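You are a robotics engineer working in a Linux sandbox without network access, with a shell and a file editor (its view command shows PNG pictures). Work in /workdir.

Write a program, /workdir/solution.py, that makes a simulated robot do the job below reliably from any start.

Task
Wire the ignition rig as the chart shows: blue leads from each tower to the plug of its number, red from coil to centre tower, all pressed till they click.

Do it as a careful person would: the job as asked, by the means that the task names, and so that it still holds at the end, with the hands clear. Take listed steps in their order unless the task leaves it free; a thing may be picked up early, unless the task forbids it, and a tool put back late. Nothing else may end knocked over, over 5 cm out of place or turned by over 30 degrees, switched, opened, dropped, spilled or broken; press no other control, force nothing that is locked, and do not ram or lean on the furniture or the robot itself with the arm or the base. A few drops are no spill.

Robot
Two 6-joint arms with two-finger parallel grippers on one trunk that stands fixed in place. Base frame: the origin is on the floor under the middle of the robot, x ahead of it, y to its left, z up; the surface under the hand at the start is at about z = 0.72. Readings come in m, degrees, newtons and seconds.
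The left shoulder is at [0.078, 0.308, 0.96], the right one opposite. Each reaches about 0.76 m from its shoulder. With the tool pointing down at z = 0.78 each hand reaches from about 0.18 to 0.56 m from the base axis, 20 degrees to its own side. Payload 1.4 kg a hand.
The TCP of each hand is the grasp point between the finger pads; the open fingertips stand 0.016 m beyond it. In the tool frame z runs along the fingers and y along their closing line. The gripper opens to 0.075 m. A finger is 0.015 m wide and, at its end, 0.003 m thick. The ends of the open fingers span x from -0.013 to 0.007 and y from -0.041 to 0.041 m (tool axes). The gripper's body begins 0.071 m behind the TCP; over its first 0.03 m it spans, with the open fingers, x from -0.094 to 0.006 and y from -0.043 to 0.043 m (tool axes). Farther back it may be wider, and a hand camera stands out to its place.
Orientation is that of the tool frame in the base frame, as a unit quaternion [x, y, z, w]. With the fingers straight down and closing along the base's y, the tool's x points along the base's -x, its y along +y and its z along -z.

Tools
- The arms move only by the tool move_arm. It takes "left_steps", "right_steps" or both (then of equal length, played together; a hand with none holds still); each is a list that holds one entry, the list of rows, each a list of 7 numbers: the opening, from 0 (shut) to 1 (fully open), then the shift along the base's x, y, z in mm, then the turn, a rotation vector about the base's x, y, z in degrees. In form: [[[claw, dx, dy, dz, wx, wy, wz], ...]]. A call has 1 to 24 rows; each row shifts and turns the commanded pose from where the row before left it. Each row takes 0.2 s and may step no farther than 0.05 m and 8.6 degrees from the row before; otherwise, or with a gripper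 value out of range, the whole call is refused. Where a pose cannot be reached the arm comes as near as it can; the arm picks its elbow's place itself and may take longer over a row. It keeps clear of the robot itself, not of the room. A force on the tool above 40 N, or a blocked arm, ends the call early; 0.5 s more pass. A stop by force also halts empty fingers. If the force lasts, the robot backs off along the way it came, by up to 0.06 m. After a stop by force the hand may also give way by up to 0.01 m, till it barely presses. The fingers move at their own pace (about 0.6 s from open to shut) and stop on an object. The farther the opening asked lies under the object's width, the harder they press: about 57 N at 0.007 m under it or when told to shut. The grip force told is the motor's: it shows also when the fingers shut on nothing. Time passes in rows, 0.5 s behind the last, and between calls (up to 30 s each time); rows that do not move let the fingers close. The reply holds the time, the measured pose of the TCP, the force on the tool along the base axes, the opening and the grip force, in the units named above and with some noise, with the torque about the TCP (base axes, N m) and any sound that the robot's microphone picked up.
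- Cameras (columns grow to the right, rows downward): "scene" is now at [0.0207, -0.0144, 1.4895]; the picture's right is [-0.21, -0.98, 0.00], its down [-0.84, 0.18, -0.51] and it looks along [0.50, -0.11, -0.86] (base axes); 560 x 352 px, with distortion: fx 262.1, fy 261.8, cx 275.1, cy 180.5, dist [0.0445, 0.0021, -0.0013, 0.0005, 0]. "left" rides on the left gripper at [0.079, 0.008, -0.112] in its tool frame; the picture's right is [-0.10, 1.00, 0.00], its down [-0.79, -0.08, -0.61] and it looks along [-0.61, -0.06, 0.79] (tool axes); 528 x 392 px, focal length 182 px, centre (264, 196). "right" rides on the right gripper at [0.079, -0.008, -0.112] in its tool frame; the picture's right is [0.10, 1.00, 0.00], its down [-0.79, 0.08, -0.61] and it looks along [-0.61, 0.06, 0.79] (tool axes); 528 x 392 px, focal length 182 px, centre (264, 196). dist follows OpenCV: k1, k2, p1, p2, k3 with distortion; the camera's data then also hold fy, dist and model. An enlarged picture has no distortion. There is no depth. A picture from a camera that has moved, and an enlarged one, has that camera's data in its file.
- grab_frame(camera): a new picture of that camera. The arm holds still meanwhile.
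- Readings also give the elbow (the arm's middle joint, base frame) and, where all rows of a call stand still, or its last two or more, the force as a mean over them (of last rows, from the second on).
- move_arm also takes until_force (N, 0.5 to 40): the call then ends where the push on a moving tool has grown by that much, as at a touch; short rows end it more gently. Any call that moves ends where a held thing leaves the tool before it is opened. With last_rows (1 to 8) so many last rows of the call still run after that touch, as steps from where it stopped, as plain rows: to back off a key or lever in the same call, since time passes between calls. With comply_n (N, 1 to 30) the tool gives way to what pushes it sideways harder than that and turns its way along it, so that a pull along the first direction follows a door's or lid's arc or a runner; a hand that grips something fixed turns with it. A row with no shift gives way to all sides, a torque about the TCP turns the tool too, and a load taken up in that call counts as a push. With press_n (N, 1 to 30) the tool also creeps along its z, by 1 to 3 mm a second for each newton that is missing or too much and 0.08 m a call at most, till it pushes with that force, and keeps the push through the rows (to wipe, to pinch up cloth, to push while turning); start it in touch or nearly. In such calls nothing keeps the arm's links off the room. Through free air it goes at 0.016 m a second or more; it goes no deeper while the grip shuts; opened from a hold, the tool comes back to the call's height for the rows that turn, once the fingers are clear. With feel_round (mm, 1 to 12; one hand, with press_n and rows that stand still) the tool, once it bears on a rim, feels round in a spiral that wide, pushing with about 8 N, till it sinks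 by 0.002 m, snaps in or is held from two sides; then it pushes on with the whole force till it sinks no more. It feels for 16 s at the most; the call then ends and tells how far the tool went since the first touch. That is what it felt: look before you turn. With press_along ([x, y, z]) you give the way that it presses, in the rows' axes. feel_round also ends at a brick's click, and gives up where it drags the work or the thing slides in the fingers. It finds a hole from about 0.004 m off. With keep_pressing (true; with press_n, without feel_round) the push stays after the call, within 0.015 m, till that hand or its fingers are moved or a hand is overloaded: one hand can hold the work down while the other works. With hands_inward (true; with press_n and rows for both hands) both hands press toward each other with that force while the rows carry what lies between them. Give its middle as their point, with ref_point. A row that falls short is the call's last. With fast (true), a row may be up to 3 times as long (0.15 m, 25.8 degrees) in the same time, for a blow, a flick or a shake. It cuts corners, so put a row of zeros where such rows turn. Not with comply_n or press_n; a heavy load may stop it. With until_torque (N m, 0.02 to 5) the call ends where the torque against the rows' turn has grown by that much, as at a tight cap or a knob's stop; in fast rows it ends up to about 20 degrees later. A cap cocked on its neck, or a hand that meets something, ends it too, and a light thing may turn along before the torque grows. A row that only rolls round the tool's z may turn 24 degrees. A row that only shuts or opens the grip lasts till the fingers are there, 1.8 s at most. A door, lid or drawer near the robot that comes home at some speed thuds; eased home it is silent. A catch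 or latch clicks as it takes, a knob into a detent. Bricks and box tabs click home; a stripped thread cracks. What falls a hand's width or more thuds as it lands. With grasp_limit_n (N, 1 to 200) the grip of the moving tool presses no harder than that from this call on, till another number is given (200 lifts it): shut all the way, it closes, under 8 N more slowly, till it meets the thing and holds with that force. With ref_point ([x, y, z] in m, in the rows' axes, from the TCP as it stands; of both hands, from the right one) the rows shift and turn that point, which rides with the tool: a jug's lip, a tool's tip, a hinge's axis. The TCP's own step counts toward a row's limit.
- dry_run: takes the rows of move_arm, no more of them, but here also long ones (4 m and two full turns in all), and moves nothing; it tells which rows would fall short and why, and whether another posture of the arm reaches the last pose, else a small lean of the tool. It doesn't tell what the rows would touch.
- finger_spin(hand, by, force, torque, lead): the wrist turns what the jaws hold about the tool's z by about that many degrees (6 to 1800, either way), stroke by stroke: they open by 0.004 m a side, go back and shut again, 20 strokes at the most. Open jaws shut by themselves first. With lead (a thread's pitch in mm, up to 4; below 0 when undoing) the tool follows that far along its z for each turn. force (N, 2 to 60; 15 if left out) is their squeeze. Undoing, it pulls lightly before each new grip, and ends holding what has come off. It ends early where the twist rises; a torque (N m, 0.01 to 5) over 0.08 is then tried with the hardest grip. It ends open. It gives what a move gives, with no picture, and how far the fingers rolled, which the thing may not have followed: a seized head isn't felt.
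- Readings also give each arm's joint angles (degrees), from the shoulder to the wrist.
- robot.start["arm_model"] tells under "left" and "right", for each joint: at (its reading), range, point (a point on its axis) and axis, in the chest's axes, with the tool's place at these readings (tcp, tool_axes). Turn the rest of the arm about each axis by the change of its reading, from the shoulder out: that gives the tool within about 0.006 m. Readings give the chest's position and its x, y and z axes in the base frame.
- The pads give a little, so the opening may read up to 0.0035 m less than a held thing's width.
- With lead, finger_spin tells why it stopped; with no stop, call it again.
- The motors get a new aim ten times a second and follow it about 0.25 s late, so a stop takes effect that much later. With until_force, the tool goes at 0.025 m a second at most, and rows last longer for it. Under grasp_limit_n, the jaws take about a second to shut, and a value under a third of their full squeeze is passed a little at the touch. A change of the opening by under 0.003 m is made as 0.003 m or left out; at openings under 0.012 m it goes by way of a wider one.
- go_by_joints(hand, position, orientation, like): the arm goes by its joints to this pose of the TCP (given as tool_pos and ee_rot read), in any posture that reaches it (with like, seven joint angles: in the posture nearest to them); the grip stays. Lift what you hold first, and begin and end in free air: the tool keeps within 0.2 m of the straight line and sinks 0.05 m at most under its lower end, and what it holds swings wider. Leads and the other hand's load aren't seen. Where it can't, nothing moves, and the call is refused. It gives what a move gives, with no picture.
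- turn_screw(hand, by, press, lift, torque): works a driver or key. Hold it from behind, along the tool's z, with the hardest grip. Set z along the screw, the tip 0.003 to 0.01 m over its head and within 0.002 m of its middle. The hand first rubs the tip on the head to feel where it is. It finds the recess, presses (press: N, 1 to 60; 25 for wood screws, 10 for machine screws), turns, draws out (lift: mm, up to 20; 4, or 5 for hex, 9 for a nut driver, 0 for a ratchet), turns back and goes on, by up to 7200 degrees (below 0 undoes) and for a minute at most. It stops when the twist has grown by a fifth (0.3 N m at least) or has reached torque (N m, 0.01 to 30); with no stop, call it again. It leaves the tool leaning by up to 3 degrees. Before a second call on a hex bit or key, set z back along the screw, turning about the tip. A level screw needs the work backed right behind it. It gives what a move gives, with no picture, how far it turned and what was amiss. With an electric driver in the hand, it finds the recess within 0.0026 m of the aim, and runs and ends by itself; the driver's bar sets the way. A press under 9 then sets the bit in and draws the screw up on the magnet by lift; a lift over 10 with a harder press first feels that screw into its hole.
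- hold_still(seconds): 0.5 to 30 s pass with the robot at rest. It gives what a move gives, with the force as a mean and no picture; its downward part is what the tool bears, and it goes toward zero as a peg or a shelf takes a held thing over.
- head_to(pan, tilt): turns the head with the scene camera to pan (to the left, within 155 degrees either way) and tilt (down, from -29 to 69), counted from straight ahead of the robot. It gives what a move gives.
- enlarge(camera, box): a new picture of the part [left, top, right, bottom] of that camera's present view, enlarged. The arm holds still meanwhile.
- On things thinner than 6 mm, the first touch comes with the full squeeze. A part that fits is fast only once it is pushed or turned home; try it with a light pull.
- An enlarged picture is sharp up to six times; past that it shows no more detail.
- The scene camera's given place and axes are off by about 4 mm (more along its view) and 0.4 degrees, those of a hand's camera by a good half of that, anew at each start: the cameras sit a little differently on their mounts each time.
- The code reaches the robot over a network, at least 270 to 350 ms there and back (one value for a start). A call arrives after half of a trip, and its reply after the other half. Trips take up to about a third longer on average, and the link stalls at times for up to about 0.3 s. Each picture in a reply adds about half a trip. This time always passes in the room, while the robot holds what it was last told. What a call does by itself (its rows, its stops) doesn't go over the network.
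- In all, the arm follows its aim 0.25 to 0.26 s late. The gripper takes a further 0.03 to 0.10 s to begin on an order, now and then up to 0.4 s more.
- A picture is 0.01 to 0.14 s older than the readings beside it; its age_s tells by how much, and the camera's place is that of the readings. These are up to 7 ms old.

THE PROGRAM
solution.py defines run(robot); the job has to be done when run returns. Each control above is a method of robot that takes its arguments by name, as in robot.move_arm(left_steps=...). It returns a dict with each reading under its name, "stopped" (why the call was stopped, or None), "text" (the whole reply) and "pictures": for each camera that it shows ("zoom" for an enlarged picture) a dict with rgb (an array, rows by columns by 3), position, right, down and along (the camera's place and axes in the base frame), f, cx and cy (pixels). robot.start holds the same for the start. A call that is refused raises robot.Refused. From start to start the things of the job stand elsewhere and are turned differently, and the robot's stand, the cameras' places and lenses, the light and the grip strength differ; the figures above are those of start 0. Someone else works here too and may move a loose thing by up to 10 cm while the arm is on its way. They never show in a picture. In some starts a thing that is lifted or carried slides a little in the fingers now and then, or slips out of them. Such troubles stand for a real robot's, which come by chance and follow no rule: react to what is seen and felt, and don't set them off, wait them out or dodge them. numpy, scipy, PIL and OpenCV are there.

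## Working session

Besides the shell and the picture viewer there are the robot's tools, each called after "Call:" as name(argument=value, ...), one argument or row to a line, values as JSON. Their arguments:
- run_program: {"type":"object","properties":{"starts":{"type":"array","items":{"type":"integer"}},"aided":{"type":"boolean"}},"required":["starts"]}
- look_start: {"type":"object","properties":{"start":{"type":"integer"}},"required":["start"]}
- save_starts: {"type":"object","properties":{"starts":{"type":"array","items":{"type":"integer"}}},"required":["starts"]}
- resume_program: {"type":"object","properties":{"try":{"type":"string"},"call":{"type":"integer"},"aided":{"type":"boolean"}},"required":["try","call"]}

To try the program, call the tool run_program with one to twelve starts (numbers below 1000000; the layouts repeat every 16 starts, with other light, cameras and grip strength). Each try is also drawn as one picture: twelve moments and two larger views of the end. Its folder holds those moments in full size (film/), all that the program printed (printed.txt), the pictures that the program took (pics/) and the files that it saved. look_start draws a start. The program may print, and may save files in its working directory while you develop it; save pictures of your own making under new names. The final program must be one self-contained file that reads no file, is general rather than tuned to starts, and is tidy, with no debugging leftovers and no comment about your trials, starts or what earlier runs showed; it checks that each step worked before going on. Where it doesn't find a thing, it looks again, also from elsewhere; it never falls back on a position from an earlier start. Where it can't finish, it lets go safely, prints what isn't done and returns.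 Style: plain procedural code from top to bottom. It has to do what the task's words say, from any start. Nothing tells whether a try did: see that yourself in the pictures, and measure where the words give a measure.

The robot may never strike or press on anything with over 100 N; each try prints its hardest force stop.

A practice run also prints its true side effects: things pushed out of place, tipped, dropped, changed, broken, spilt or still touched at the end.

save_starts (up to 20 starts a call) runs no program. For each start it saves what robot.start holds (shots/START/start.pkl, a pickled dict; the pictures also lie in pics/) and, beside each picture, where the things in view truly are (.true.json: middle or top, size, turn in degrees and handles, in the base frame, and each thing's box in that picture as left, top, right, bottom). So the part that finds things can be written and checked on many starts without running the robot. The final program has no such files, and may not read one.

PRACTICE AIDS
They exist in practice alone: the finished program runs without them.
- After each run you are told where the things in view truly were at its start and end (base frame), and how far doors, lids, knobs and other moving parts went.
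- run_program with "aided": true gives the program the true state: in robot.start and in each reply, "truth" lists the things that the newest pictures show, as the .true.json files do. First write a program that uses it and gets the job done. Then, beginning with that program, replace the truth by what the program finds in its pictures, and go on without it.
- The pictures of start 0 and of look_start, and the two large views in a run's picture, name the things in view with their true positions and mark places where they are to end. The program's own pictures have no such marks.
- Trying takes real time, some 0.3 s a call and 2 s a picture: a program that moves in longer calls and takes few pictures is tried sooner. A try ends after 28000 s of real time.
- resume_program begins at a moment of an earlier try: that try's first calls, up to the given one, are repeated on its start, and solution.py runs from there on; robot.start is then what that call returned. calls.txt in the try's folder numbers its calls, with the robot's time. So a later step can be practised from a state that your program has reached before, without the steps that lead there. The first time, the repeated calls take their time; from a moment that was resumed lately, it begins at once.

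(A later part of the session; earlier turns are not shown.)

```bash
cd /workdir && cat src/p3_move.py src/p4_see.py
```

```text
# ---------------------------------------------------------------- moving

USUAL_REST = np.radians([-40.0, -20.0, 100.0, 60.0, 90.0, 0.0])


def call(name, **arguments):
    reply = getattr(S.robot, name)(**arguments)
    if "time_s" in reply:
        S.last = reply
    S.clicks += "snap" in str(reply.get("heard"))
    return reply


def read_pose(hand):
    return pose(Rotation.from_quat(S.last[hand + "_ee_rot"]).as_matrix(), S.last[hand + "_tool_pos"])


def joints(hand):
    """The true joint angles of an arm."""
    q = joints_for(hand, read_pose(hand))
    if np.isnan(q).any():
        q = np.radians(S.last[hand + "_joint angles"])[[0, 1, 3, 4, 5, 6]]
    return q + joint_error(hand, gravity_load(hand, q), S.calibration)


def tool(hand):
    """The true pose of a hand's tool."""
    return forward(hand, joints(hand))


def opening(hand):
    return S.last[hand + "_opening"]


def as_read(hand, q):
    """The tool's pose as the robot reads it at the true joint angles q."""
    return forward(hand, q - joint_error(hand, gravity_load(hand, q - S.calibration[OFFSETS[hand]]), S.calibration))


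def play(paths, origin=None, **options):
    """Send each hand through its list of poses (as read), one to a row. Gives the reason for a stop, or None.

    The rows start from the measured pose, or from origin where the robot is known to aim elsewhere.
    """
    length = max(len(path) for path in paths.values())
    steps = {}
    for hand, path in paths.items():
        poses = np.array([read_pose(hand) if origin is None else origin] + list(path) + [path[-1]] * (length - len(path)))
        shifts = np.diff(poses[:, :3, 3], axis=0) * 1000
        turns = np.degrees(rotvec(poses[1:, :3, :3] @ np.swapaxes(poses[:-1, :3, :3], -1, -2)))
        claw = np.full((length, 1), np.clip(S.claw[hand] / FULL_OPENING, 0, 1))
        steps[hand + "_steps"] = np.hstack([claw, shifts, turns]).round(4).tolist()
    for first in range(0, length, 24):
        reply = call("move_arm", **{key: [rows[first:first + 24]] for key, rows in steps.items()}, **options)
        if reply["stopped"]:
            return reply["stopped"]
    return None


def stay(hand, rows=1, **options):
    return play({hand: [read_pose(hand)] * rows}, **options)


def wait(seconds):
    call("hold_still", seconds=max(0.5, seconds))


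def set_grip(hand, width, **options):
    S.claw[hand] = width
    stay(hand, **options)


def eased(count):
    """Fractions of a way for so many rows, slow at both ends."""
    t = np.arange(1, count + 1) / count
    return 0.4 * t + 0.6 * t * t * (3 - 2 * t)


def between(A, B, fractions):
    """Poses on the straight way from A to B."""
    t = np.asarray(fractions)[:, None]
    return pose(rotation(t * rotvec(B[:3, :3] @ A[:3, :3].T)) @ A[:3, :3], A[:3, 3] + t * (B[:3, 3] - A[:3, 3]))


def glide(goals, speed=0.1, **options):
    """Move the tools in straight lines to true poses."""
    ways = {hand: (read_pose(hand), as_read(hand, joints_for(hand, T))) for hand, T in goals.items()}
    if any(np.isnan(B).any() for _, B in ways.values()):
        return "out of reach"
    count = max(max(norm(B[:3, 3] - A[:3, 3]) / (0.2 * speed), norm(rotvec(B[:3, :3] @ A[:3, :3].T)) / min(0.1, 1.2 * speed))
                for A, B in ways.values())
    return play({hand: between(A, B, eased(int(count) + 1)) for hand, (A, B) in ways.items()}, **options)


def settle(hand, T, point=np.zeros(3), tolerance=0.001, tries=4):
    """Correct the aim until a point of the tool has come to rest where the true pose T has it."""
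    goal = as_read(hand, joints_for(hand, T))
    if np.isnan(goal).any():
        return False
    for attempt in range(tries + 1):
        now = read_pose(hand)
        shift, twist = carry(goal, point) - carry(now, point), rotvec(goal[:3, :3] @ now[:3, :3].T)
        if norm(shift) < tolerance and norm(twist) < 0.035:
            return True
        if attempt == tries or norm(shift) > 0.03 or norm(twist) > 0.25:
            return False
        R = rotation(0.5 * twist) @ now[:3, :3]
        if play({hand: [pose(R, carry(now, point) + 0.7 * shift - R @ point)]}):
            return False


def reach_for(hand, q, places):
    """The joint angles q with shoulder and elbow changed so that the TCP comes to the places."""
    q = q.copy()
    for _ in range(4):
        p = forward(hand, q[:, None] + 1e-4 * np.eye(4, 6) * [1, 1, 1, 0, 0, 0])[..., :3, 3]
        J = (p[:, :3] - p[:, 3:]) / 1e-4
        q[:, :3] += np.linalg.solve(J @ np.swapaxes(J, 1, 2) + 1e-4 * np.eye(3), J @ (places - p[:, 3])[..., None])[..., 0]
    return q


def way_points(way, step, straight):
    """Configurations of both arms (rows of 2 x 6 angles) on a way through the given ones."""
    pieces = [np.linspace(a, b, int(np.abs(b - a).max() / step) + 2) for a, b in zip(way, way[1:])]
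    for piece in pieces if straight else []:
        for k, hand in enumerate(SIDE):
            piece[:, k] = reach_for(hand, piece[:, k], np.linspace(*forward(hand, piece[[0, -1], k])[:, :3, 3], len(piece)))
    return np.concatenate([pieces[0][:1]] + [piece[1:] for piece in pieces])


def strand_gap(hand, q, width):
    """Gap between an arm and the cables that are already plugged."""
    if not len(S.strands):
        return np.ones(q.shape[:-1])
    centres, radii = arm_balls(hand, q, width)
    return (cKDTree(S.strands).query(centres, distance_upper_bound=0.12)[0].clip(max=1) - radii).min(-1)


def way_gap(way, moving, extra):
    """How far a way of both arms keeps from trouble, beyond what its two ends allow."""
    q = way_points(way, 0.07, extra is not None)
    width = {hand: max(opening(hand), S.claw[hand]) for hand in SIDE}
    gaps = [arms_gap("left", q[:, 0], width["left"], q[:, 1], width["right"]) - 0.025]
    for k, hand in enumerate(SIDE):
        if hand in moving:
            gaps.append(room_gaps(hand, q[:, k], width[hand]).min(-1) - 0.035)
            gaps.append(strand_gap(hand, q[:, k], width[hand]) - 0.02)
            gaps.append(0.2 * np.minimum(joint_room(hand, q[:, k]), q[:, k, 2] - 0.3) - 0.005)
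    if extra:
        gaps += list(extra(dict(zip(SIDE, (q[:, 0], q[:, 1])))))
    gone = np.r_[0, np.cumsum(np.abs(np.diff(q, axis=0)).max((1, 2)))]
    worst = 0.0
    for gap in gaps:
        allowed = np.minimum(0, np.minimum(gap[0] + 0.05 * gone, gap[-1] + 0.05 * (gone[-1] - gone)))
        worst = min(worst, (gap - allowed + 0.004).min())
    return worst


def travel(goals, speed=0.2, extra=None, **options):
    """Move to true joint angles on a way that keeps clear of things.

    With a load, extra(q) gives its gaps, and the TCPs go in straight pieces.
    """
    start = np.array([joints(hand) for hand in SIDE])
    end = np.array([goals.get(hand, start[k]) for k, hand in enumerate(SIDE)])
    free = np.array([[hand in goals] for hand in SIDE])
    best = (way_gap([start, end], goals, extra), [start, end])
    for attempt in range(120):
        if best[0] >= 0 or (attempt >= 50 and best[0] > -0.01):
            break
        spread = 0.1 + 0.006 * (attempt % 60)
        if len(best[1]) > 2 and attempt % 2:
            vias = [q + free * S.random.normal(0, 0.1, (2, 6)) for q in best[1][1:-1]]
        else:
            vias = [start + t * (end - start) + free * (S.random.normal(0, spread, (2, 6)) - [0, spread, spread / 2, 0, 0, 0])
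                    for t in ((0.5,) if attempt % 60 < 14 else (0.2, 0.8))]
        way = [start] + [np.clip(q, JOINT_LOW + 0.1, JOINT_HIGH - 0.1) * free + start * ~free for q in vias] + [end]
        gap = way_gap(way, goals, extra)
        if gap > best[0]:
            best = (gap, way)
    if best[0] < -0.015:
        return False
    q = way_points(best[1], 0.005, extra is not None)
    poses = {hand: as_read(hand, q[:, k]) for k, hand in enumerate(SIDE) if hand in goals}
    cost = np.max([np.maximum(norm(np.diff(T[:, :3, 3], axis=0)) / (0.2 * min(speed, 0.17)),
                              norm(rotvec(T[1:, :3, :3] @ np.swapaxes(T[:-1, :3, :3], -1, -2))) / min(0.1, 0.8 * speed))
                   for T in poses.values()], 0)
    cost = np.r_[0, np.cumsum(cost)]
    rows = np.minimum(np.searchsorted(cost, eased(int(cost[-1]) + 2) * cost[-1] - 1e-9), len(q) - 1)
    return not play({hand: T[rows] for hand, T in poses.items()}, **options)


def choose_rests():
    """For each arm a high posture that leaves the scene camera a free view of the bench."""
    bench = carry(rig_pose(), [[x, y, 0.73] for x in (-0.14, 0.05, 0.3) for y in np.arange(-0.33, 0.4, 0.06)])
    for hand in SIDE:
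        q = np.clip(USUAL_REST + S.random.normal(0, 0.3, (400, 6)) * [1.3, 0.6, 1, 1, 0.5, 0], JOINT_LOW + 0.15, JOINT_HIGH - 0.15)
        q = q[(room_gaps(hand, q, FULL_OPENING).min(-1) > 0.045) & (q[:, 1] > -0.65)]
        centres, radii = arm_balls(hand, q, FULL_OPENING)
        gap = sight_gap(camera_now("scene")[:3, 3], bench, centres[:, None], radii).min(-1)
        S.rest[hand] = q[(np.minimum(gap, 0.02) - 0.02 * norm(q - USUAL_REST)).argmax()]


def rest(*hands):
    return all([travel({hand: S.rest[hand]}) for hand in hands if norm(joints(hand) - S.rest[hand]) > 0.1])


def begin(robot):
    S.robot, S.last = robot, robot.start
    S.random = np.random.default_rng(0)
    S.calibration = np.zeros(len(CALIBRATION_SPREAD))
    S.calibration[0] = 0.5
    S.covariance = np.diag(CALIBRATION_SPREAD ** 2)
    S.claw = {hand: FULL_OPENING for hand in SIDE}
    S.rest = {hand: USUAL_REST for hand in SIDE}
    S.hand_view = make_view("left", robot.start["pictures"]["left"])
    S.chart = (0.23, 0.0, 0.0, 0.3)
    S.plugged = {}
    S.held = {}
    S.clicks = 0
    S.missed = []
    S.strands = np.zeros((0, 3))


# ---------------------------------------------------------------- seeing boots
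# A boot's frame has its origin in the middle of the barrel, z along the pin and the tail toward -x.

PIN_TIP = np.array([0.0, 0.0, 0.028])
TAIL_END = np.array([-0.023, 0.0, -0.0045])
BARREL_BASE = 0.012
BODY, BRASS, CABLE = range(3)


def rings(axis, through, profile):
    """Points on circles about a line along a coordinate axis; the profile lists station and radius."""
    a = np.linspace(0, 2 * np.pi, 24, endpoint=False)
    points = [np.roll(np.c_[0 * a + station, r * np.cos(a), r * np.sin(a)], axis, 1) for station, r in profile]
    return np.vstack(points) + through


# Each part: its colour, its surface, and how many points mark its outline.
BOOT_PARTS = (
    (BODY, rings(2, 0, [(-0.012, 0.007), (-0.009, 0.0085), (0.0105, 0.0085), (0.012, 0.008)]), 40),
    (BODY, rings(0, TAIL_END * UP, [(0.0, 0.0062), (-0.008, 0.006), (-0.023, 0.0044)]), 28),
    (BRASS, rings(2, 0, [(0.012, 0.0028), (0.0265, 0.0028), (0.028, 0.0018)]), 36),
    (CABLE, rings(0, TAIL_END * UP, [(-0.023, 0.0029), (-0.029, 0.0029)]), 16))
OUTLINE_COLOUR = np.concatenate([[colour] * count for colour, _, count in BOOT_PARTS])


def spread_directions(count):
    k = np.arange(count) + 0.5
    z = 1 - 2 * k / count
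    return heading(2.399963 * k) * np.sqrt(1 - z * z)[:, None] + z[:, None] * UP


def colours(view):
    """How blue, how red, how brassy and how dark each pixel is."""
    if not hasattr(view, "colours"):
        r, g, b = np.moveaxis(np.log(cv2.GaussianBlur(view.rgb.astype(np.float32), (0, 0), 0.7) + 6), -1, 0)
        view.colours = {
            "blue": np.clip((b - r - 0.3) / 0.5, 0, 1) * np.clip((b - g - 0.12) / 0.12, 0, 1),
            "red": np.clip((r - g - 0.25) / 0.55, 0, 1) * np.clip((b - g + 0.2 * (r - g) + 0.04) / 0.08, 0, 1),
            "brass": np.clip((g - b - 0.2) / 0.35, 0, 1) * np.clip((0.55 * (g - b) - (r - g) + 0.04) / 0.08, 0, 1),
            "dark": np.clip((5.2 - np.maximum(np.maximum(r, g), b)) / 0.7, 0, 3)}
    return view.colours


def boot_outline(sight):
    """Points on a boot's outline as seen along sight, their outward normals, and which of them show."""
    across = frame(sight, np.roll(sight, 1) * [1, -2, 3] + 0.01, np.zeros(3))[:3, :2]
    canvas = np.full((160, 160), -1, np.int16)
    points, normals = [], []
    for k in sorted(range(4), key=lambda k: -[0, 0, sight[2], -sight[0]][k]):
        hull = cv2.convexHull((BOOT_PARTS[k][1] @ across * 2000 + 80).astype(np.float32))
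        cv2.fillConvexPoly(canvas, (hull * 16).astype(np.int32), BOOT_PARTS[k][0], shift=4)
    for _, surface, count in BOOT_PARTS:
        loop = surface[cv2.convexHull((surface @ across * 2000).astype(np.float32), returnPoints=False)[:, 0]]
        loop = np.vstack([loop, loop[:1]])
        gone = np.r_[0, np.cumsum(norm(np.diff(loop @ across, axis=0)))]
        at = (np.arange(count) + 0.5) / count * gone[-1]
        points.append(np.stack([np.interp(at, gone, c) for c in loop.T], -1))
        normals.append(unit(np.cross(np.diff(loop, axis=0)[np.searchsorted(gone, at) - 1], sight)))
    points, normals = np.vstack(points), np.vstack(normals)
    within, beyond = (canvas[tuple(np.rint((points + d * normals) @ across * 2000 + 80).astype(int).T[::-1])]
                      for d in (-0.0008, 0.0008))
    cut_end = (points[:, 0] < -0.0285)
    return points, normals, (within == OUTLINE_COLOUR) & (beyond != OUTLINE_COLOUR) & ~cut_end


SIGHTS = spread_directions(400)
OUTLINES = [np.array(part) for part in zip(*map(boot_outline, SIGHTS))]


def outline_match(view, colour, poses, outline, reach):
    """For each pose and outline point, how clearly the picture changes colour there (at most 1)."""
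    maps = colours(view)
    layers = np.dstack([maps["dark" if colour == "blue" else "red"], maps["brass"], maps[colour]])
    points, normals, shown = outline
    local = (inverse(view.T) @ poses).astype(np.float32)
    values = []
    for d in (-min(reach, 0.002), reach):
        p = (points + d * normals).astype(np.float32) @ np.swapaxes(local[:, :3, :3], 1, 2) + local[:, None, :3, 3]
        pixels = view.centre.astype(np.float32) + view.f * p[..., :2] / np.maximum(p[..., 2:], 0.01)
        values.append(sample(layers, pixels, np.nan)[:, np.arange(len(OUTLINE_COLOUR)), OUTLINE_COLOUR])
    return np.nan_to_num(np.clip(np.minimum(values[0] - values[1], 2 * values[0] - 0.4), -0.3, 1)) * shown


def likely_boots(views, colour, poses, count):
    """The few poses, all unlike each other, that fit the pictures best."""
    score = 0
    for view in views:
        nearest = (dot((unit(poses[:, :3, 3] - view.T[:3, 3]))[:, None], np.swapaxes(poses[:, :3, :3], 1, 2)) @ SIGHTS.T).argmax(1)
        score = score + outline_match(view, colour, poses, [part[nearest] for part in OUTLINES], 0.003).sum(1)
    found = []
    for _ in range(count):
        found.append(poses[score.argmax()])
        score[norm(carry(poses, PIN_TIP) - carry(found[-1], PIN_TIP)) < 0.015] = -np.inf
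    return found


def fit_boot(views, colour, start, spread, trust=None):
    """Refine a boot's pose; the first view counts as exact and the others may be off a little.

    Spread is how far to search along and about the boot's own axes, and trust how far it may stray.
    Gives the pose and, for each view, the share of the outline that was found.
    """
    slack = np.repeat([0.0015 if view.camera == views[0].camera else 0.003 for view in views[1:]], 3)
    trust = np.r_[np.full(6, 9.0) if trust is None else trust, slack]
    mean, covariance = np.zeros(len(trust)), np.diag(np.r_[spread, slack] ** 2)
    for reach in np.geomspace(0.003, 0.0006, 14):
        tries = S.random.multivariate_normal(mean, covariance, 260, method="cholesky")
        tries[0] = mean
        poses = start @ pose(rotation(tries[:, 3:6]), tries[:, :3])
        score, shares = -0.7 * dot(tries / trust, tries / trust), []
        for k, view in enumerate(views):
            outline = boot_outline(unit(poses[0, :3, 3] - view.T[:3, 3]) @ poses[0, :3, :3])
            moved = shifted(poses, tries[:, 3 + 3 * k:6 + 3 * k] * (k > 0))
            match = outline_match(view, colour, moved, outline, max(reach, 1.3 * depth(view, start[:3, 3]) / view.f)).sum(1)
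            score = score + match
            shares.append(match[0] / outline[2].sum())
        best = tries[np.argsort(-score)[:26]]
        covariance = 0.35 * covariance + 0.65 * (best - mean).T @ (best - mean) / len(best)
        mean = best.mean(0)
    return start @ nudge(mean[:6]), np.array(shares)


def boot_views(hand, B, margin):
    """Close pictures of a boot from a hand's camera and from each other camera that sees it."""
    others = [camera for camera in ("scene", OTHER[hand]) if in_sight(camera, carry(B, PIN_TIP / 2))]
    return [look(camera, carry(B, np.array([PIN_TIP, TAIL_END, -PIN_TIP / 2])), margin) for camera in [hand] + others]
```

```bash
cd /workdir && cat src/p5_trace.py src/p6_pick.py src/p7_plan.py
```

```text
# ---------------------------------------------------------------- seeing cables

CABLE_RADIUS = 0.003
CABLE_LENGTH = 0.3
STEP = 0.006
SOFT = 2.0
BENDS = np.array([(0.0, 0.0)] + [(bend, 2 * np.pi * k / count) for bend, count in ((0.11, 6), (0.24, 9), (0.42, 11), (0.65, 12), (0.9, 14))
                                 for k in range(count)])


def find_chart():
    """Place the chart by the line along which its pale board meets the bench."""
    xs, ys = np.arange(0.17, 0.42, 0.002), np.arange(-0.32, 0.32, 0.004)
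    ground = carry(rig_pose(), np.stack(np.broadcast_arrays(xs, ys[:, None], TABLE_Z), -1).reshape(-1, 3))
    view = look("scene", ground[::40], 0.01)
    r, g, b = np.moveaxis(sample(view.rgb.astype(np.float32), project(view, ground)).reshape(len(ys), -1, 3) + 1, -1, 0)
    warmth = r / b / np.median((r / b)[:, :25])
    pale = ((warmth > 1.15) & (warmth < 1.7) & (g > np.median(g[:, :25]))).astype(float)
    edge = ndimage.correlate1d(pale, np.r_[[-1.0] * 5, [0.5] * 10] / 5, 1, origin=-2)
    feet = np.c_[xs[edge.argmax(1)], ys][edge.max(1) > 0.75]
    best = feet[:0]
    for yaw in np.arange(-0.4, 0.4, 0.01):
        ahead = feet @ [np.cos(yaw), np.sin(yaw)]
        for level in ahead[::6]:
            on_line = feet[np.abs(ahead - level) < 0.004]
            if len(on_line) > len(best):
                best = on_line
    if len(best) >= 35:
        slope, x = np.polyfit(best[:, 1], best[:, 0], 1)
        y = (best[0, 1] + best[-1, 1]) / 2
        S.chart = (x + slope * y, y, -np.arctan(slope), max(0.22, 0.44 - (best[-1, 1] - y)))


def ridge(view, colour):
    """Distance in pixels to the edge of the cable's colour, positive inside it; and where dark things may hide it."""
    mask = (colours(view)[colour] > 0.5).astype(np.uint8)
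    distance = cv2.distanceTransform(mask, cv2.DIST_L2, 5) - cv2.distanceTransform(1 - mask, cv2.DIST_L2, 5)
    distance = cv2.GaussianBlur(np.clip(distance, -60, 60), (0, 0), 0.6)
    hidden = (colours(view)["dark"] > 1.3) | (colours(view)["red" if colour == "blue" else "blue"] > 0.5)
    return np.dstack([distance, hidden & (mask == 0)]).astype(np.float32)


def cable_score(views, ridges, points):
    """How well the pictures agree that the points lie on the middle of a cable (at most 1)."""
    total = 0.0
    for view, image in zip(views, ridges):
        got = sample(image, project(view, points), np.nan)
        value = np.clip(got[..., 0] * depth(view, points) / view.f / CABLE_RADIUS + 0.15, -1.3, 1)
        total = total + np.nan_to_num(value * (1 - got[..., 1]) - 0.1 * got[..., 1], nan=-0.1)
    return total / len(views)


def crest_rays(view, image, heights, most):
    """Points at the given heights on the rays through the middle of the cables in a picture."""
    distance = image[..., 0] * (1 - image[..., 1])
    pixels = np.argwhere((distance > 0.8) & (distance >= cv2.dilate(distance, np.ones((3, 3))) - 0.2))[:, ::-1]
    return np.stack([at_height(view, pixels[::len(pixels) // most + 1], z) for z in heights], 1)


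def align_views(views):
    """Shift each picture's camera a little, so that all agree on the cables that the first one shows."""
    heights = TABLE_Z + CABLE_RADIUS + np.arange(0, 0.04, 0.0015)
    ridges = [np.maximum(ridge(view, "blue"), ridge(view, "red")) * np.float32([1, 0]) for view in views]
    points = crest_rays(views[0], ridges[0], heights, 250)
    if len(points) < 20:
        return
    grid = np.array([(x, y, 0) for x in range(-7, 8) for y in range(-7, 8) if x * x + y * y < 55]) * 0.0013
    scores = [cable_score([view], [image], points - grid[:, None, None]).clip(-0.3) for view, image in zip(views[1:], ridges[1:])]
    chosen = np.zeros((len(scores),) + points.shape[:2])
    raised = 0.25 * np.minimum((heights - heights[0]) / 0.006, 1)
    shifts = {}
    for _ in range(3):
        for k in np.argsort([view.slack for view in views[1:]]):
            fit = (scores[k] + chosen.sum(0) - chosen[k] - raised).max(2).mean(1)
            shifts[k] = (fit - 0.012 * (norm(grid) / views[k + 1].slack) ** 2).argmax()
            chosen[k] = scores[k][shifts[k]]
    for k, index in shifts.items():
        views[k + 1].T = shifted(views[k + 1].T, grid[index])


def follow(views, ridges, start, directions, length):
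    """Follow a cable from a point by a beam search. Gives the points of its middle line."""
    paths = np.tile(start, (len(directions), 1, 1))
    fan = heading(BENDS[:, 1]) * np.sin(BENDS[:, :1]) + np.cos(BENDS[:, :1]) * UP
    bending = 1.3 * BENDS[:, 0] ** 2 / (1 + SOFT * BENDS[:, 0] ** 2)
    gains, best, line = np.zeros(len(paths)), 0.0, paths[0]
    for step in range(int(length / STEP)):
        ways = fan @ np.swapaxes(frame(directions, np.roll(directions, 1, 1) * [1, -2, 3] + 0.01, start)[:, :3, :3], 1, 2)
        ahead = paths[:, -1:] + STEP * ways
        gain = gains[:, None] + cable_score(views, ridges, ahead) - 0.25 - bending - 150 * np.maximum(TABLE_Z + 0.001 - ahead[..., 2], 0)
        order = np.argsort(-gain, None)[:900]
        ahead, ways, gain, parents = ahead.reshape(-1, 3)[order], ways.reshape(-1, 3)[order], gain.ravel()[order], order // len(BENDS)
        if step > 2:
            gain = gain - 250 * np.maximum(0.009 - norm(paths[parents, :-2] - ahead[:, None]).min(1), 0)
        order = np.argsort(-gain)
        cells = np.floor(ahead[order] / 0.0016) @ [1, 1e3, 1e6] + np.floor(ways[order] / 0.35) @ [1e9, 1e10, 1e11]
        kept = order[np.sort(np.unique(cells, return_index=True)[1])[:130]]
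        paths, directions, gains = np.concatenate([paths[parents[kept]], ahead[kept, None]], 1), ways[kept], gain[kept]
        if gains[0] > best:
            best, line = gains[0], paths[0]
        if gains[0] < best - 2.0:
            break
    return line.copy()


def explain(views, ridges, line, radius=CABLE_RADIUS + 0.001):
    """Mark a traced cable in the pictures as something that may hide other cables."""
    for view, image in zip(views, ridges):
        known = np.zeros(image.shape[:2], np.uint8)
        for point in denser(line):
            if depth(view, point) > 0.03:
                centre = tuple(int(16 * u) for u in project(view, point).clip(-999, 999))
                cv2.circle(known, centre, int(16 * radius * view.f / depth(view, point)), 1, -1, shift=4)
        image[..., 1] = np.maximum(image[..., 1], known * (image[..., 0] > -1))


def trace_cables(views, colour, known=()):
    """The middle lines of the cables of one colour: those on the bench, or those that hang near known ones."""
    ridges = [ridge(view, colour) for view in views]
    for line in known:
        explain(views, ridges, line)
    heights = np.arange(0.9, 1.3, 0.002) if known else np.arange(TABLE_Z, 0.92, 0.0015)
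    rays_ = np.vstack([crest_rays(view, image, heights, 300) for view, image in zip(views[:3], ridges)])
    if not len(rays_):
        return []
    score = cable_score(views, ridges, rays_)
    if known:
        score[cKDTree(np.vstack(known)).query(rays_, distance_upper_bound=0.08)[0] > 1] = -1
    seeds = rays_[np.arange(len(rays_)), score.argmax(1)][score.max(1) > 0.4]
    seeds = seeds[bench_distance(seeds) > np.where(seeds[:, 2] > 0.75, 0.001, -0.003)]
    lines, longest = [], CABLE_LENGTH + STEP
    for _ in range(30):
        score = cable_score(views, ridges, seeds)
        if not len(seeds) or score.max() < 0.4:
            break
        support = np.exp(-(norm(seeds[:, None] - seeds) / 0.03) ** 2) @ (score > 0.4)
        seed = seeds[(score * np.minimum(support, 12)).argmax()]
        line = follow(views, ridges, seed, spread_directions(30), longest)
        for _ in range(2):
            if len(line) > 4:
                line = follow(views, ridges, line[-1], unit(line[-3:-2] - line[-1]), longest)
        seeds = seeds[norm(seeds - seed) > 0.008]
        if len(line) >= 6 and np.median(bench_distance(line)) > -0.002:
            line[1:-1] = (line[:-2] + 2 * line[1:-1] + line[2:]) / 4
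            lines.append(line)
            explain(views, ridges, line)
    return lines


def denser(line):
    at = np.arange(0, len(line) - 0.9, 0.25)
    return np.stack([np.interp(at, np.arange(len(line)), c) for c in line.T], -1)


def survey(hand, centre, half):
    """Pictures of a patch of the bench from the scene camera and from several places of a hand's camera."""
    corners = centre + np.array([[x, y, z] for x in (-1, 1) for y in (-1, 1) for z in (0, 1)]) * np.r_[half, 0.04]
    views = [look("scene", corners, 0.01)]
    register(views[0], 0.01, 6)
    options = viewing_poses(hand, centre, 0.27, 0.36)
    eyes = unit((forward(hand, options) @ mount(hand))[:, :3, 3] - centre)
    visited = [unit(views[0].T[:3, 3] - centre)]
    for _ in range(7):
        if len(views) == 5 or not len(options):
            break
        novelty = np.min([norm(eyes - eye) for eye in visited], 0).clip(max=0.6)
        k = (novelty + 0.6 * eyes[:, 2] - 0.1 * norm(options - joints(hand))).argmax()
        visited.append(eyes[k])
        if travel({hand: options[k]}):
            views.append(look(hand, corners, 0.0))
            register(views[-1], 0.035, 5)
    align_views(views)
    return views


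# ---------------------------------------------------------------- picking a lead up by its cable

PICK_OPENING = 0.018
FINGERTIPS = np.array([[x, y * (PICK_OPENING / 2 + 0.001), 0.016] for x in (-0.007, 0.005) for y in (-1, 1)])


def backed(T, distance):
    """The tool's pose drawn back along its fingers."""
    return shifted(T, -np.asarray(distance)[..., None] * T[..., :3, 2])


def holds_cable(hand):
    return 0.0025 < opening(hand) < 0.0075


def pinch_poses(line):
    """Ways to pinch a cable, as tool poses, their places on the line and their costs."""
    k, sign, tilt, lean = (a.ravel() for a in np.meshgrid(
        np.arange(2, len(line) - 2), (1, -1), np.radians([-20, 0, 15, 30, 42]), np.radians([-36, -18, 0, 18, 36])))
    along = unit(line[k + 2] - line[k - 2])
    T = frame(-UP, sign[:, None] * along, line[k]) @ pose(turn(0, lean) @ turn(1, -tilt), np.zeros(3))
    T = T @ pose(np.eye(3), [0.001, 0, -0.007])
    sunk = np.maximum(-0.0035 - bench_distance(carry(T, FINGERTIPS)).min(-1), 0) / -T[:, 2, 2]
    from_end = STEP * np.minimum(k, len(line) - 1 - k)
    cost = 0.6 * tilt ** 2 + 2.2 * lean ** 2 + 3 * along[:, 2] ** 2 + 60 * sunk + 200 * np.maximum(0.11 - from_end, 0) ** 2
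    good = (sunk < 0.0085) & (np.abs(along[:, 2]) < 0.75)
    return backed(T, sunk)[good], k[good], cost[good]


def best_pinch(line, others, hands):
    """The cheapest way to pinch a cable without meeting the others: its cost, the hand and the pose."""
    T, k, cost = pinch_poses(line)
    ends = np.vstack([[l[e] + 0.02 * unit(l[e] - l[n]) for e, n in ((0, 2), (-1, -3))] for l in [line] + others])
    cost = cost + 60 * np.maximum(0.04 - norm(line[k, None] - ends).min(1), 0)
    points = np.vstack([line] + others)
    local = carry(inverse(T), points)
    near = box_distance(np.abs(local[..., 0] + 0.002) - 0.008, np.abs(local[..., 1]) - PICK_OPENING / 2 - 0.003, local[..., 2] - 0.016)
    near[:, :len(line)][np.abs(np.arange(len(line)) - k[:, None]) < 8] = 1
    cost = cost + 250 * np.maximum(0.012 - near.min(1), 0)
    cost = cost + 1.5 * sum(norm(line[k] - place) < 0.025 for place in S.missed)
    best = (np.inf, None, None)
    for hand in hands:
        q, above = joints_for(hand, T), joints_for(hand, backed(T, 0.055))
        room = np.minimum(np.minimum(joint_room(hand, q), joint_room(hand, above)), q[:, 2] - 0.4)
        index = np.flatnonzero(room > 0.05)
        total = cost[index] + 2 * np.maximum(0.25 - room[index], 0)
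        index, total = index[np.argsort(total)[:400]], np.sort(total)[:400]
        if len(index):
            gaps = room_gaps(hand, q[index], PICK_OPENING)
            body, fingers = gaps[:, 2 * len(FINGER_BALLS):].min(1), gaps[:, :2 * len(FINGER_BALLS)].min(1)
            total = total + 60 * np.maximum(0.025 - body, 0) + 99 * ((body < 0.008) | (fingers < -0.006))
            total = total + 40 * np.maximum(0.015 - strand_gap(hand, q[index], PICK_OPENING), 0)
            if total.min() < best[0]:
                best = (total.min(), hand, T[index[total.argmin()]])
    return best


def times_covered(line, others):
    """How many other cables lie across this one."""
    count = 0
    for other in others:
        apart = denser(other)[:, None] - line
        crossing = norm(apart[..., :2]) < 0.005
        count += crossing.any() and apart[crossing][:, 2].max() > 0.003
    return count


def is_plugged(line):
    tails = [carry(B, TAIL_END) for B in S.plugged.values()]
    if any(norm(line - tail).min() < 0.015 for tail in tails):
        return True
    return len(S.strands) > 0 and np.mean(cKDTree(S.strands).query(line)[0] < 0.006) > 0.5


def lift_by_cable(hand, T, lines, colour):
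    """Pinch the cable at the tool's pose T, after a close look at where it lies now, and lift it."""
    S.claw[hand] = PICK_OPENING
    if not travel({hand: joints_for(hand, backed(T, 0.055))}):
        return False
    glide({hand: backed(T, 0.035)})
    settle(hand, backed(T, 0.035), tolerance=0.002)
    points = np.vstack(lines)
    points = points[norm(points - T[:3, 3]) < 0.04]
    view = look(hand, points, 0.02)
    steps = np.arange(-0.01, 0.0101, 0.001)
    shifts = (steps[:, None, None] * T[:3, 1] + steps[::2, None] * T[:3, 0]).reshape(-1, 3)
    score = cable_score([view], [ridge(view, colour)], points + shifts[:, None]).clip(-0.2).mean(1)
    k = (score - 2000 * dot(shifts, shifts)).argmax()
    if score[k] < 0.3:
        return False
    T = shifted(T, shifts[k] * [1, 1, 0])
    settle(hand, backed(T, 0.02), tolerance=0.0015)
    glide({hand: T}, 0.04)
    set_grip(hand, 0.0)
    if holds_cable(hand):
        glide({hand: shifted(T, 0.03 * UP)}, 0.04)
    if holds_cable(hand):
        return True
    S.missed.append(T[:3, 3])
    set_grip(hand, PICK_OPENING)
    glide({hand: backed(T, 0.055)})
    return False


def pick_from(centre, half, wanted):
    """Pick the lead that is easiest to get from a patch of the bench. Gives the hand and the lead's colour."""
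    looker = min(SIDE, key=lambda hand: norm(centre[:2] - [0.06, 0.3 * SIDE[hand]]))
    views = survey(looker, centre, half)
    found = [(colour, line) for colour in ("blue", "red") for line in trace_cables(views, colour)]
    options = []
    for colour, line in found:
        if colour in wanted and len(line) > (10 if colour == "blue" else 22) and not is_plugged(line):
            others = [other for _, other in found if other is not line]
            cost, hand, T = best_pinch(line, others, SIDE)
            cost += 1.5 * times_covered(line, others) + 8 * max(0.27 - STEP * len(line), 0) + wanted[colour]
            options.append((cost, len(options), hand, T, colour))
    keep('pick', views, found, options)
    if not options or min(options)[0] > 50:
        return None
    _, _, hand, T, colour = min(options)
    rest(OTHER[hand])
    if lift_by_cable(hand, T, [line for c, line in found if c == colour], colour):
        return hand, colour
    return None


# ---------------------------------------------------------------- planning how the boots go in
# A grip is the tool's pose in the frame of the boot whose tail it holds.

GRIP_POINT = np.array([-0.0165, 0.0, -0.0045])
RELEASE_OPENING = 0.02
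STIFFNESS = np.array([300.0, 300.0, 300.0, 11.0, 10.0, 9.0])  # of the joints, N m per radian
HEADINGS = np.radians(np.arange(-180, 180, 10))
LEANS, TILTS = (a.ravel() for a in np.meshgrid(np.radians(np.arange(-60, 61, 10)), np.radians([-20, -10, 0, 10, 20, 30])))
GRIPS = pose(turn(0, LEANS) @ turn(1, -TILTS), GRIP_POINT) @ pose(np.eye(3), [0.001, 0.0, -0.006])


def seated(name, tail_heading):
    """Pose of a boot that is home in a socket."""
    return frame(-UP, -heading(np.asarray(tail_heading, float)), socket_place(name) + BARREL_BASE * UP)


def yielding(hand, q, point):
    """How far the joints must be aimed beyond q for each newton that a point of the tool is to push down with."""
    T = forward(hand, q[..., None, :] + 1e-4 * np.eye(7, 6))
    height = dot(T[..., 2, :3], point[..., None, :]) + T[..., 2, 3]
    return (height[..., 6:] - height[..., :6]) / 1e-4 / STIFFNESS


def seating_costs(hand, name, grips):
    """For each grip and heading of the tail, how awkward it is for the hand to press a boot into a socket."""
    boots = seated(name, HEADINGS)
    T = boots @ grips[:, None]
    q = joints_for(hand, T)
    pressing = q + 25 * yielding(hand, q, carry(inverse(grips), PIN_TIP)[:, None])
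    room = np.minimum(joint_room(hand, q), joint_room(hand, joints_for(hand, shifted(T, 0.04 * UP))))
    room = np.minimum(np.minimum(room, joint_room(hand, pressing) + 0.05), np.nan_to_num(q[..., 2]) - 0.38)
    tail_gap = bench_distance(carry(boots, TAIL_END - np.outer([0, 0.012, 0.025], [1, 0, 0]))).min(1)
    good = (room > 0.06) & (tail_gap > 0.006)
    cost = np.full(room.shape, 99.0)
    if good.any():
        gaps = room_gaps(hand, q[good], RELEASE_OPENING)
        body, fingers = gaps[:, 2 * len(FINGER_BALLS):].min(1), gaps[:, :2 * len(FINGER_BALLS)].min(1)
        strut = unit(carry(T[good], -TCP_FROM_WRIST - [0, 0, 0.04]) - socket_place(name))
        cost[good] = (12 * np.maximum(0.3 - room[good], 0) ** 2 + 2.5 * (1 - strut[:, 2])
                      + 100 * np.maximum(0.025 - body, 0) + 250 * np.maximum(0.004 - fingers, 0)
                      + 99 * ((body < 0.006) | (fingers < -0.002))
                      + 25 * np.maximum(0.008 - strand_gap(hand, q[good], RELEASE_OPENING), 0))
    return cost + 100 * np.maximum(0.014 - tail_gap, 0)


def loop_shapes(names):
    """For each pair of tail headings, the curve that a lead's cable would roughly take, seen from above."""
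    ways = heading(HEADINGS)[:, :2]
    a, b = (socket_place(name)[:2] - TAIL_END[0] * ways for name in names)
    t = np.linspace(0, 1, 25)[:, None]
    chord = (1 - t) ** 2 * (1 + 2 * t) * a[:, None, None] + t ** 2 * (3 - 2 * t) * b[:, None]
    bulge = t * (1 - t) ** 2 * ways[:, None, None] + t ** 2 * (1 - t) * ways[:, None]
    size = np.full(chord.shape[:2] + (1, 1), 0.3)
    for _ in range(8):
        length = norm(np.diff(chord + size * bulge, axis=2)).sum(2)
        size = np.clip(size + 1.5 * (0.87 * CABLE_LENGTH - length)[..., None, None], 0.05, 1.2)
    return chord + size * bulge


def loop_costs(names):
    """For each pair of tail headings, how sharply the cable bends and how near it comes to free sockets."""
    curves = loop_shapes(names)
    steps = np.diff(curves, axis=2)
    bends = np.arccos(np.clip(dot(unit(steps[:, :, 1:]), unit(steps[:, :, :-1])), -1, 1))
    cost = 0.004 * np.minimum(bends ** 2 / np.maximum(norm(steps[:, :, 1:]), 0.008), 150).sum(2)
    for name in SOCKETS:
        if name not in S.plugged:
            part = {names[0]: slice(8, None), names[1]: slice(-8)}.get(name, slice(None))
            nearest = norm(curves[:, :, part] - socket_place(name)[:2]).min(2)
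            cost = cost + (0.8 if name in ("coil", "centre tower") else 2.0) * np.exp(-(nearest / 0.028) ** 2)
    return cost


def make_plan(names):
    """Costs of all the ways to put in one lead, with the better of the two ways to share its sockets out."""
    plans = []
    for pair in (names, names[::-1]):
        plan = SimpleNamespace(socket=dict(zip(SIDE, pair)), loop=loop_costs(pair), grip={})
        plan.seating = {hand: seating_costs(hand, plan.socket[hand], GRIPS) for hand in SIDE}
        crossed = socket_place(pair[1])[1] - socket_place(pair[0])[1]
        plan.cost = heading_costs(plan).min() + 20 * max(crossed, 0)
        plans.append(plan)
    return min(plans, key=lambda plan: plan.cost)


def heading_costs(plan):
    """Cost of each pair of tail headings (left, right), for the grips taken so far and else the best ones."""
    left, right = (seating_costs(hand, plan.socket[hand], plan.grip[hand][None])[0] if hand in plan.grip
                   else plan.seating[hand].min(0) for hand in SIDE)
    return plan.loop + left[:, None] + right


def grip_costs(plan, hand):
    """Cost of the best way to go on after each of the grips."""
    plan.grip.pop(hand, None)
    others = heading_costs(plan).min(1 if hand == "left" else 0) - plan.seating[hand].min(0)
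    cost = (plan.seating[hand] + others).min(1).reshape(len(set(TILTS)), -1)
    return (0.5 * cost + 0.5 * ndimage.uniform_filter(np.minimum(cost, cost.min() + 5), 3, mode="nearest")).ravel() + TILTS ** 2
```

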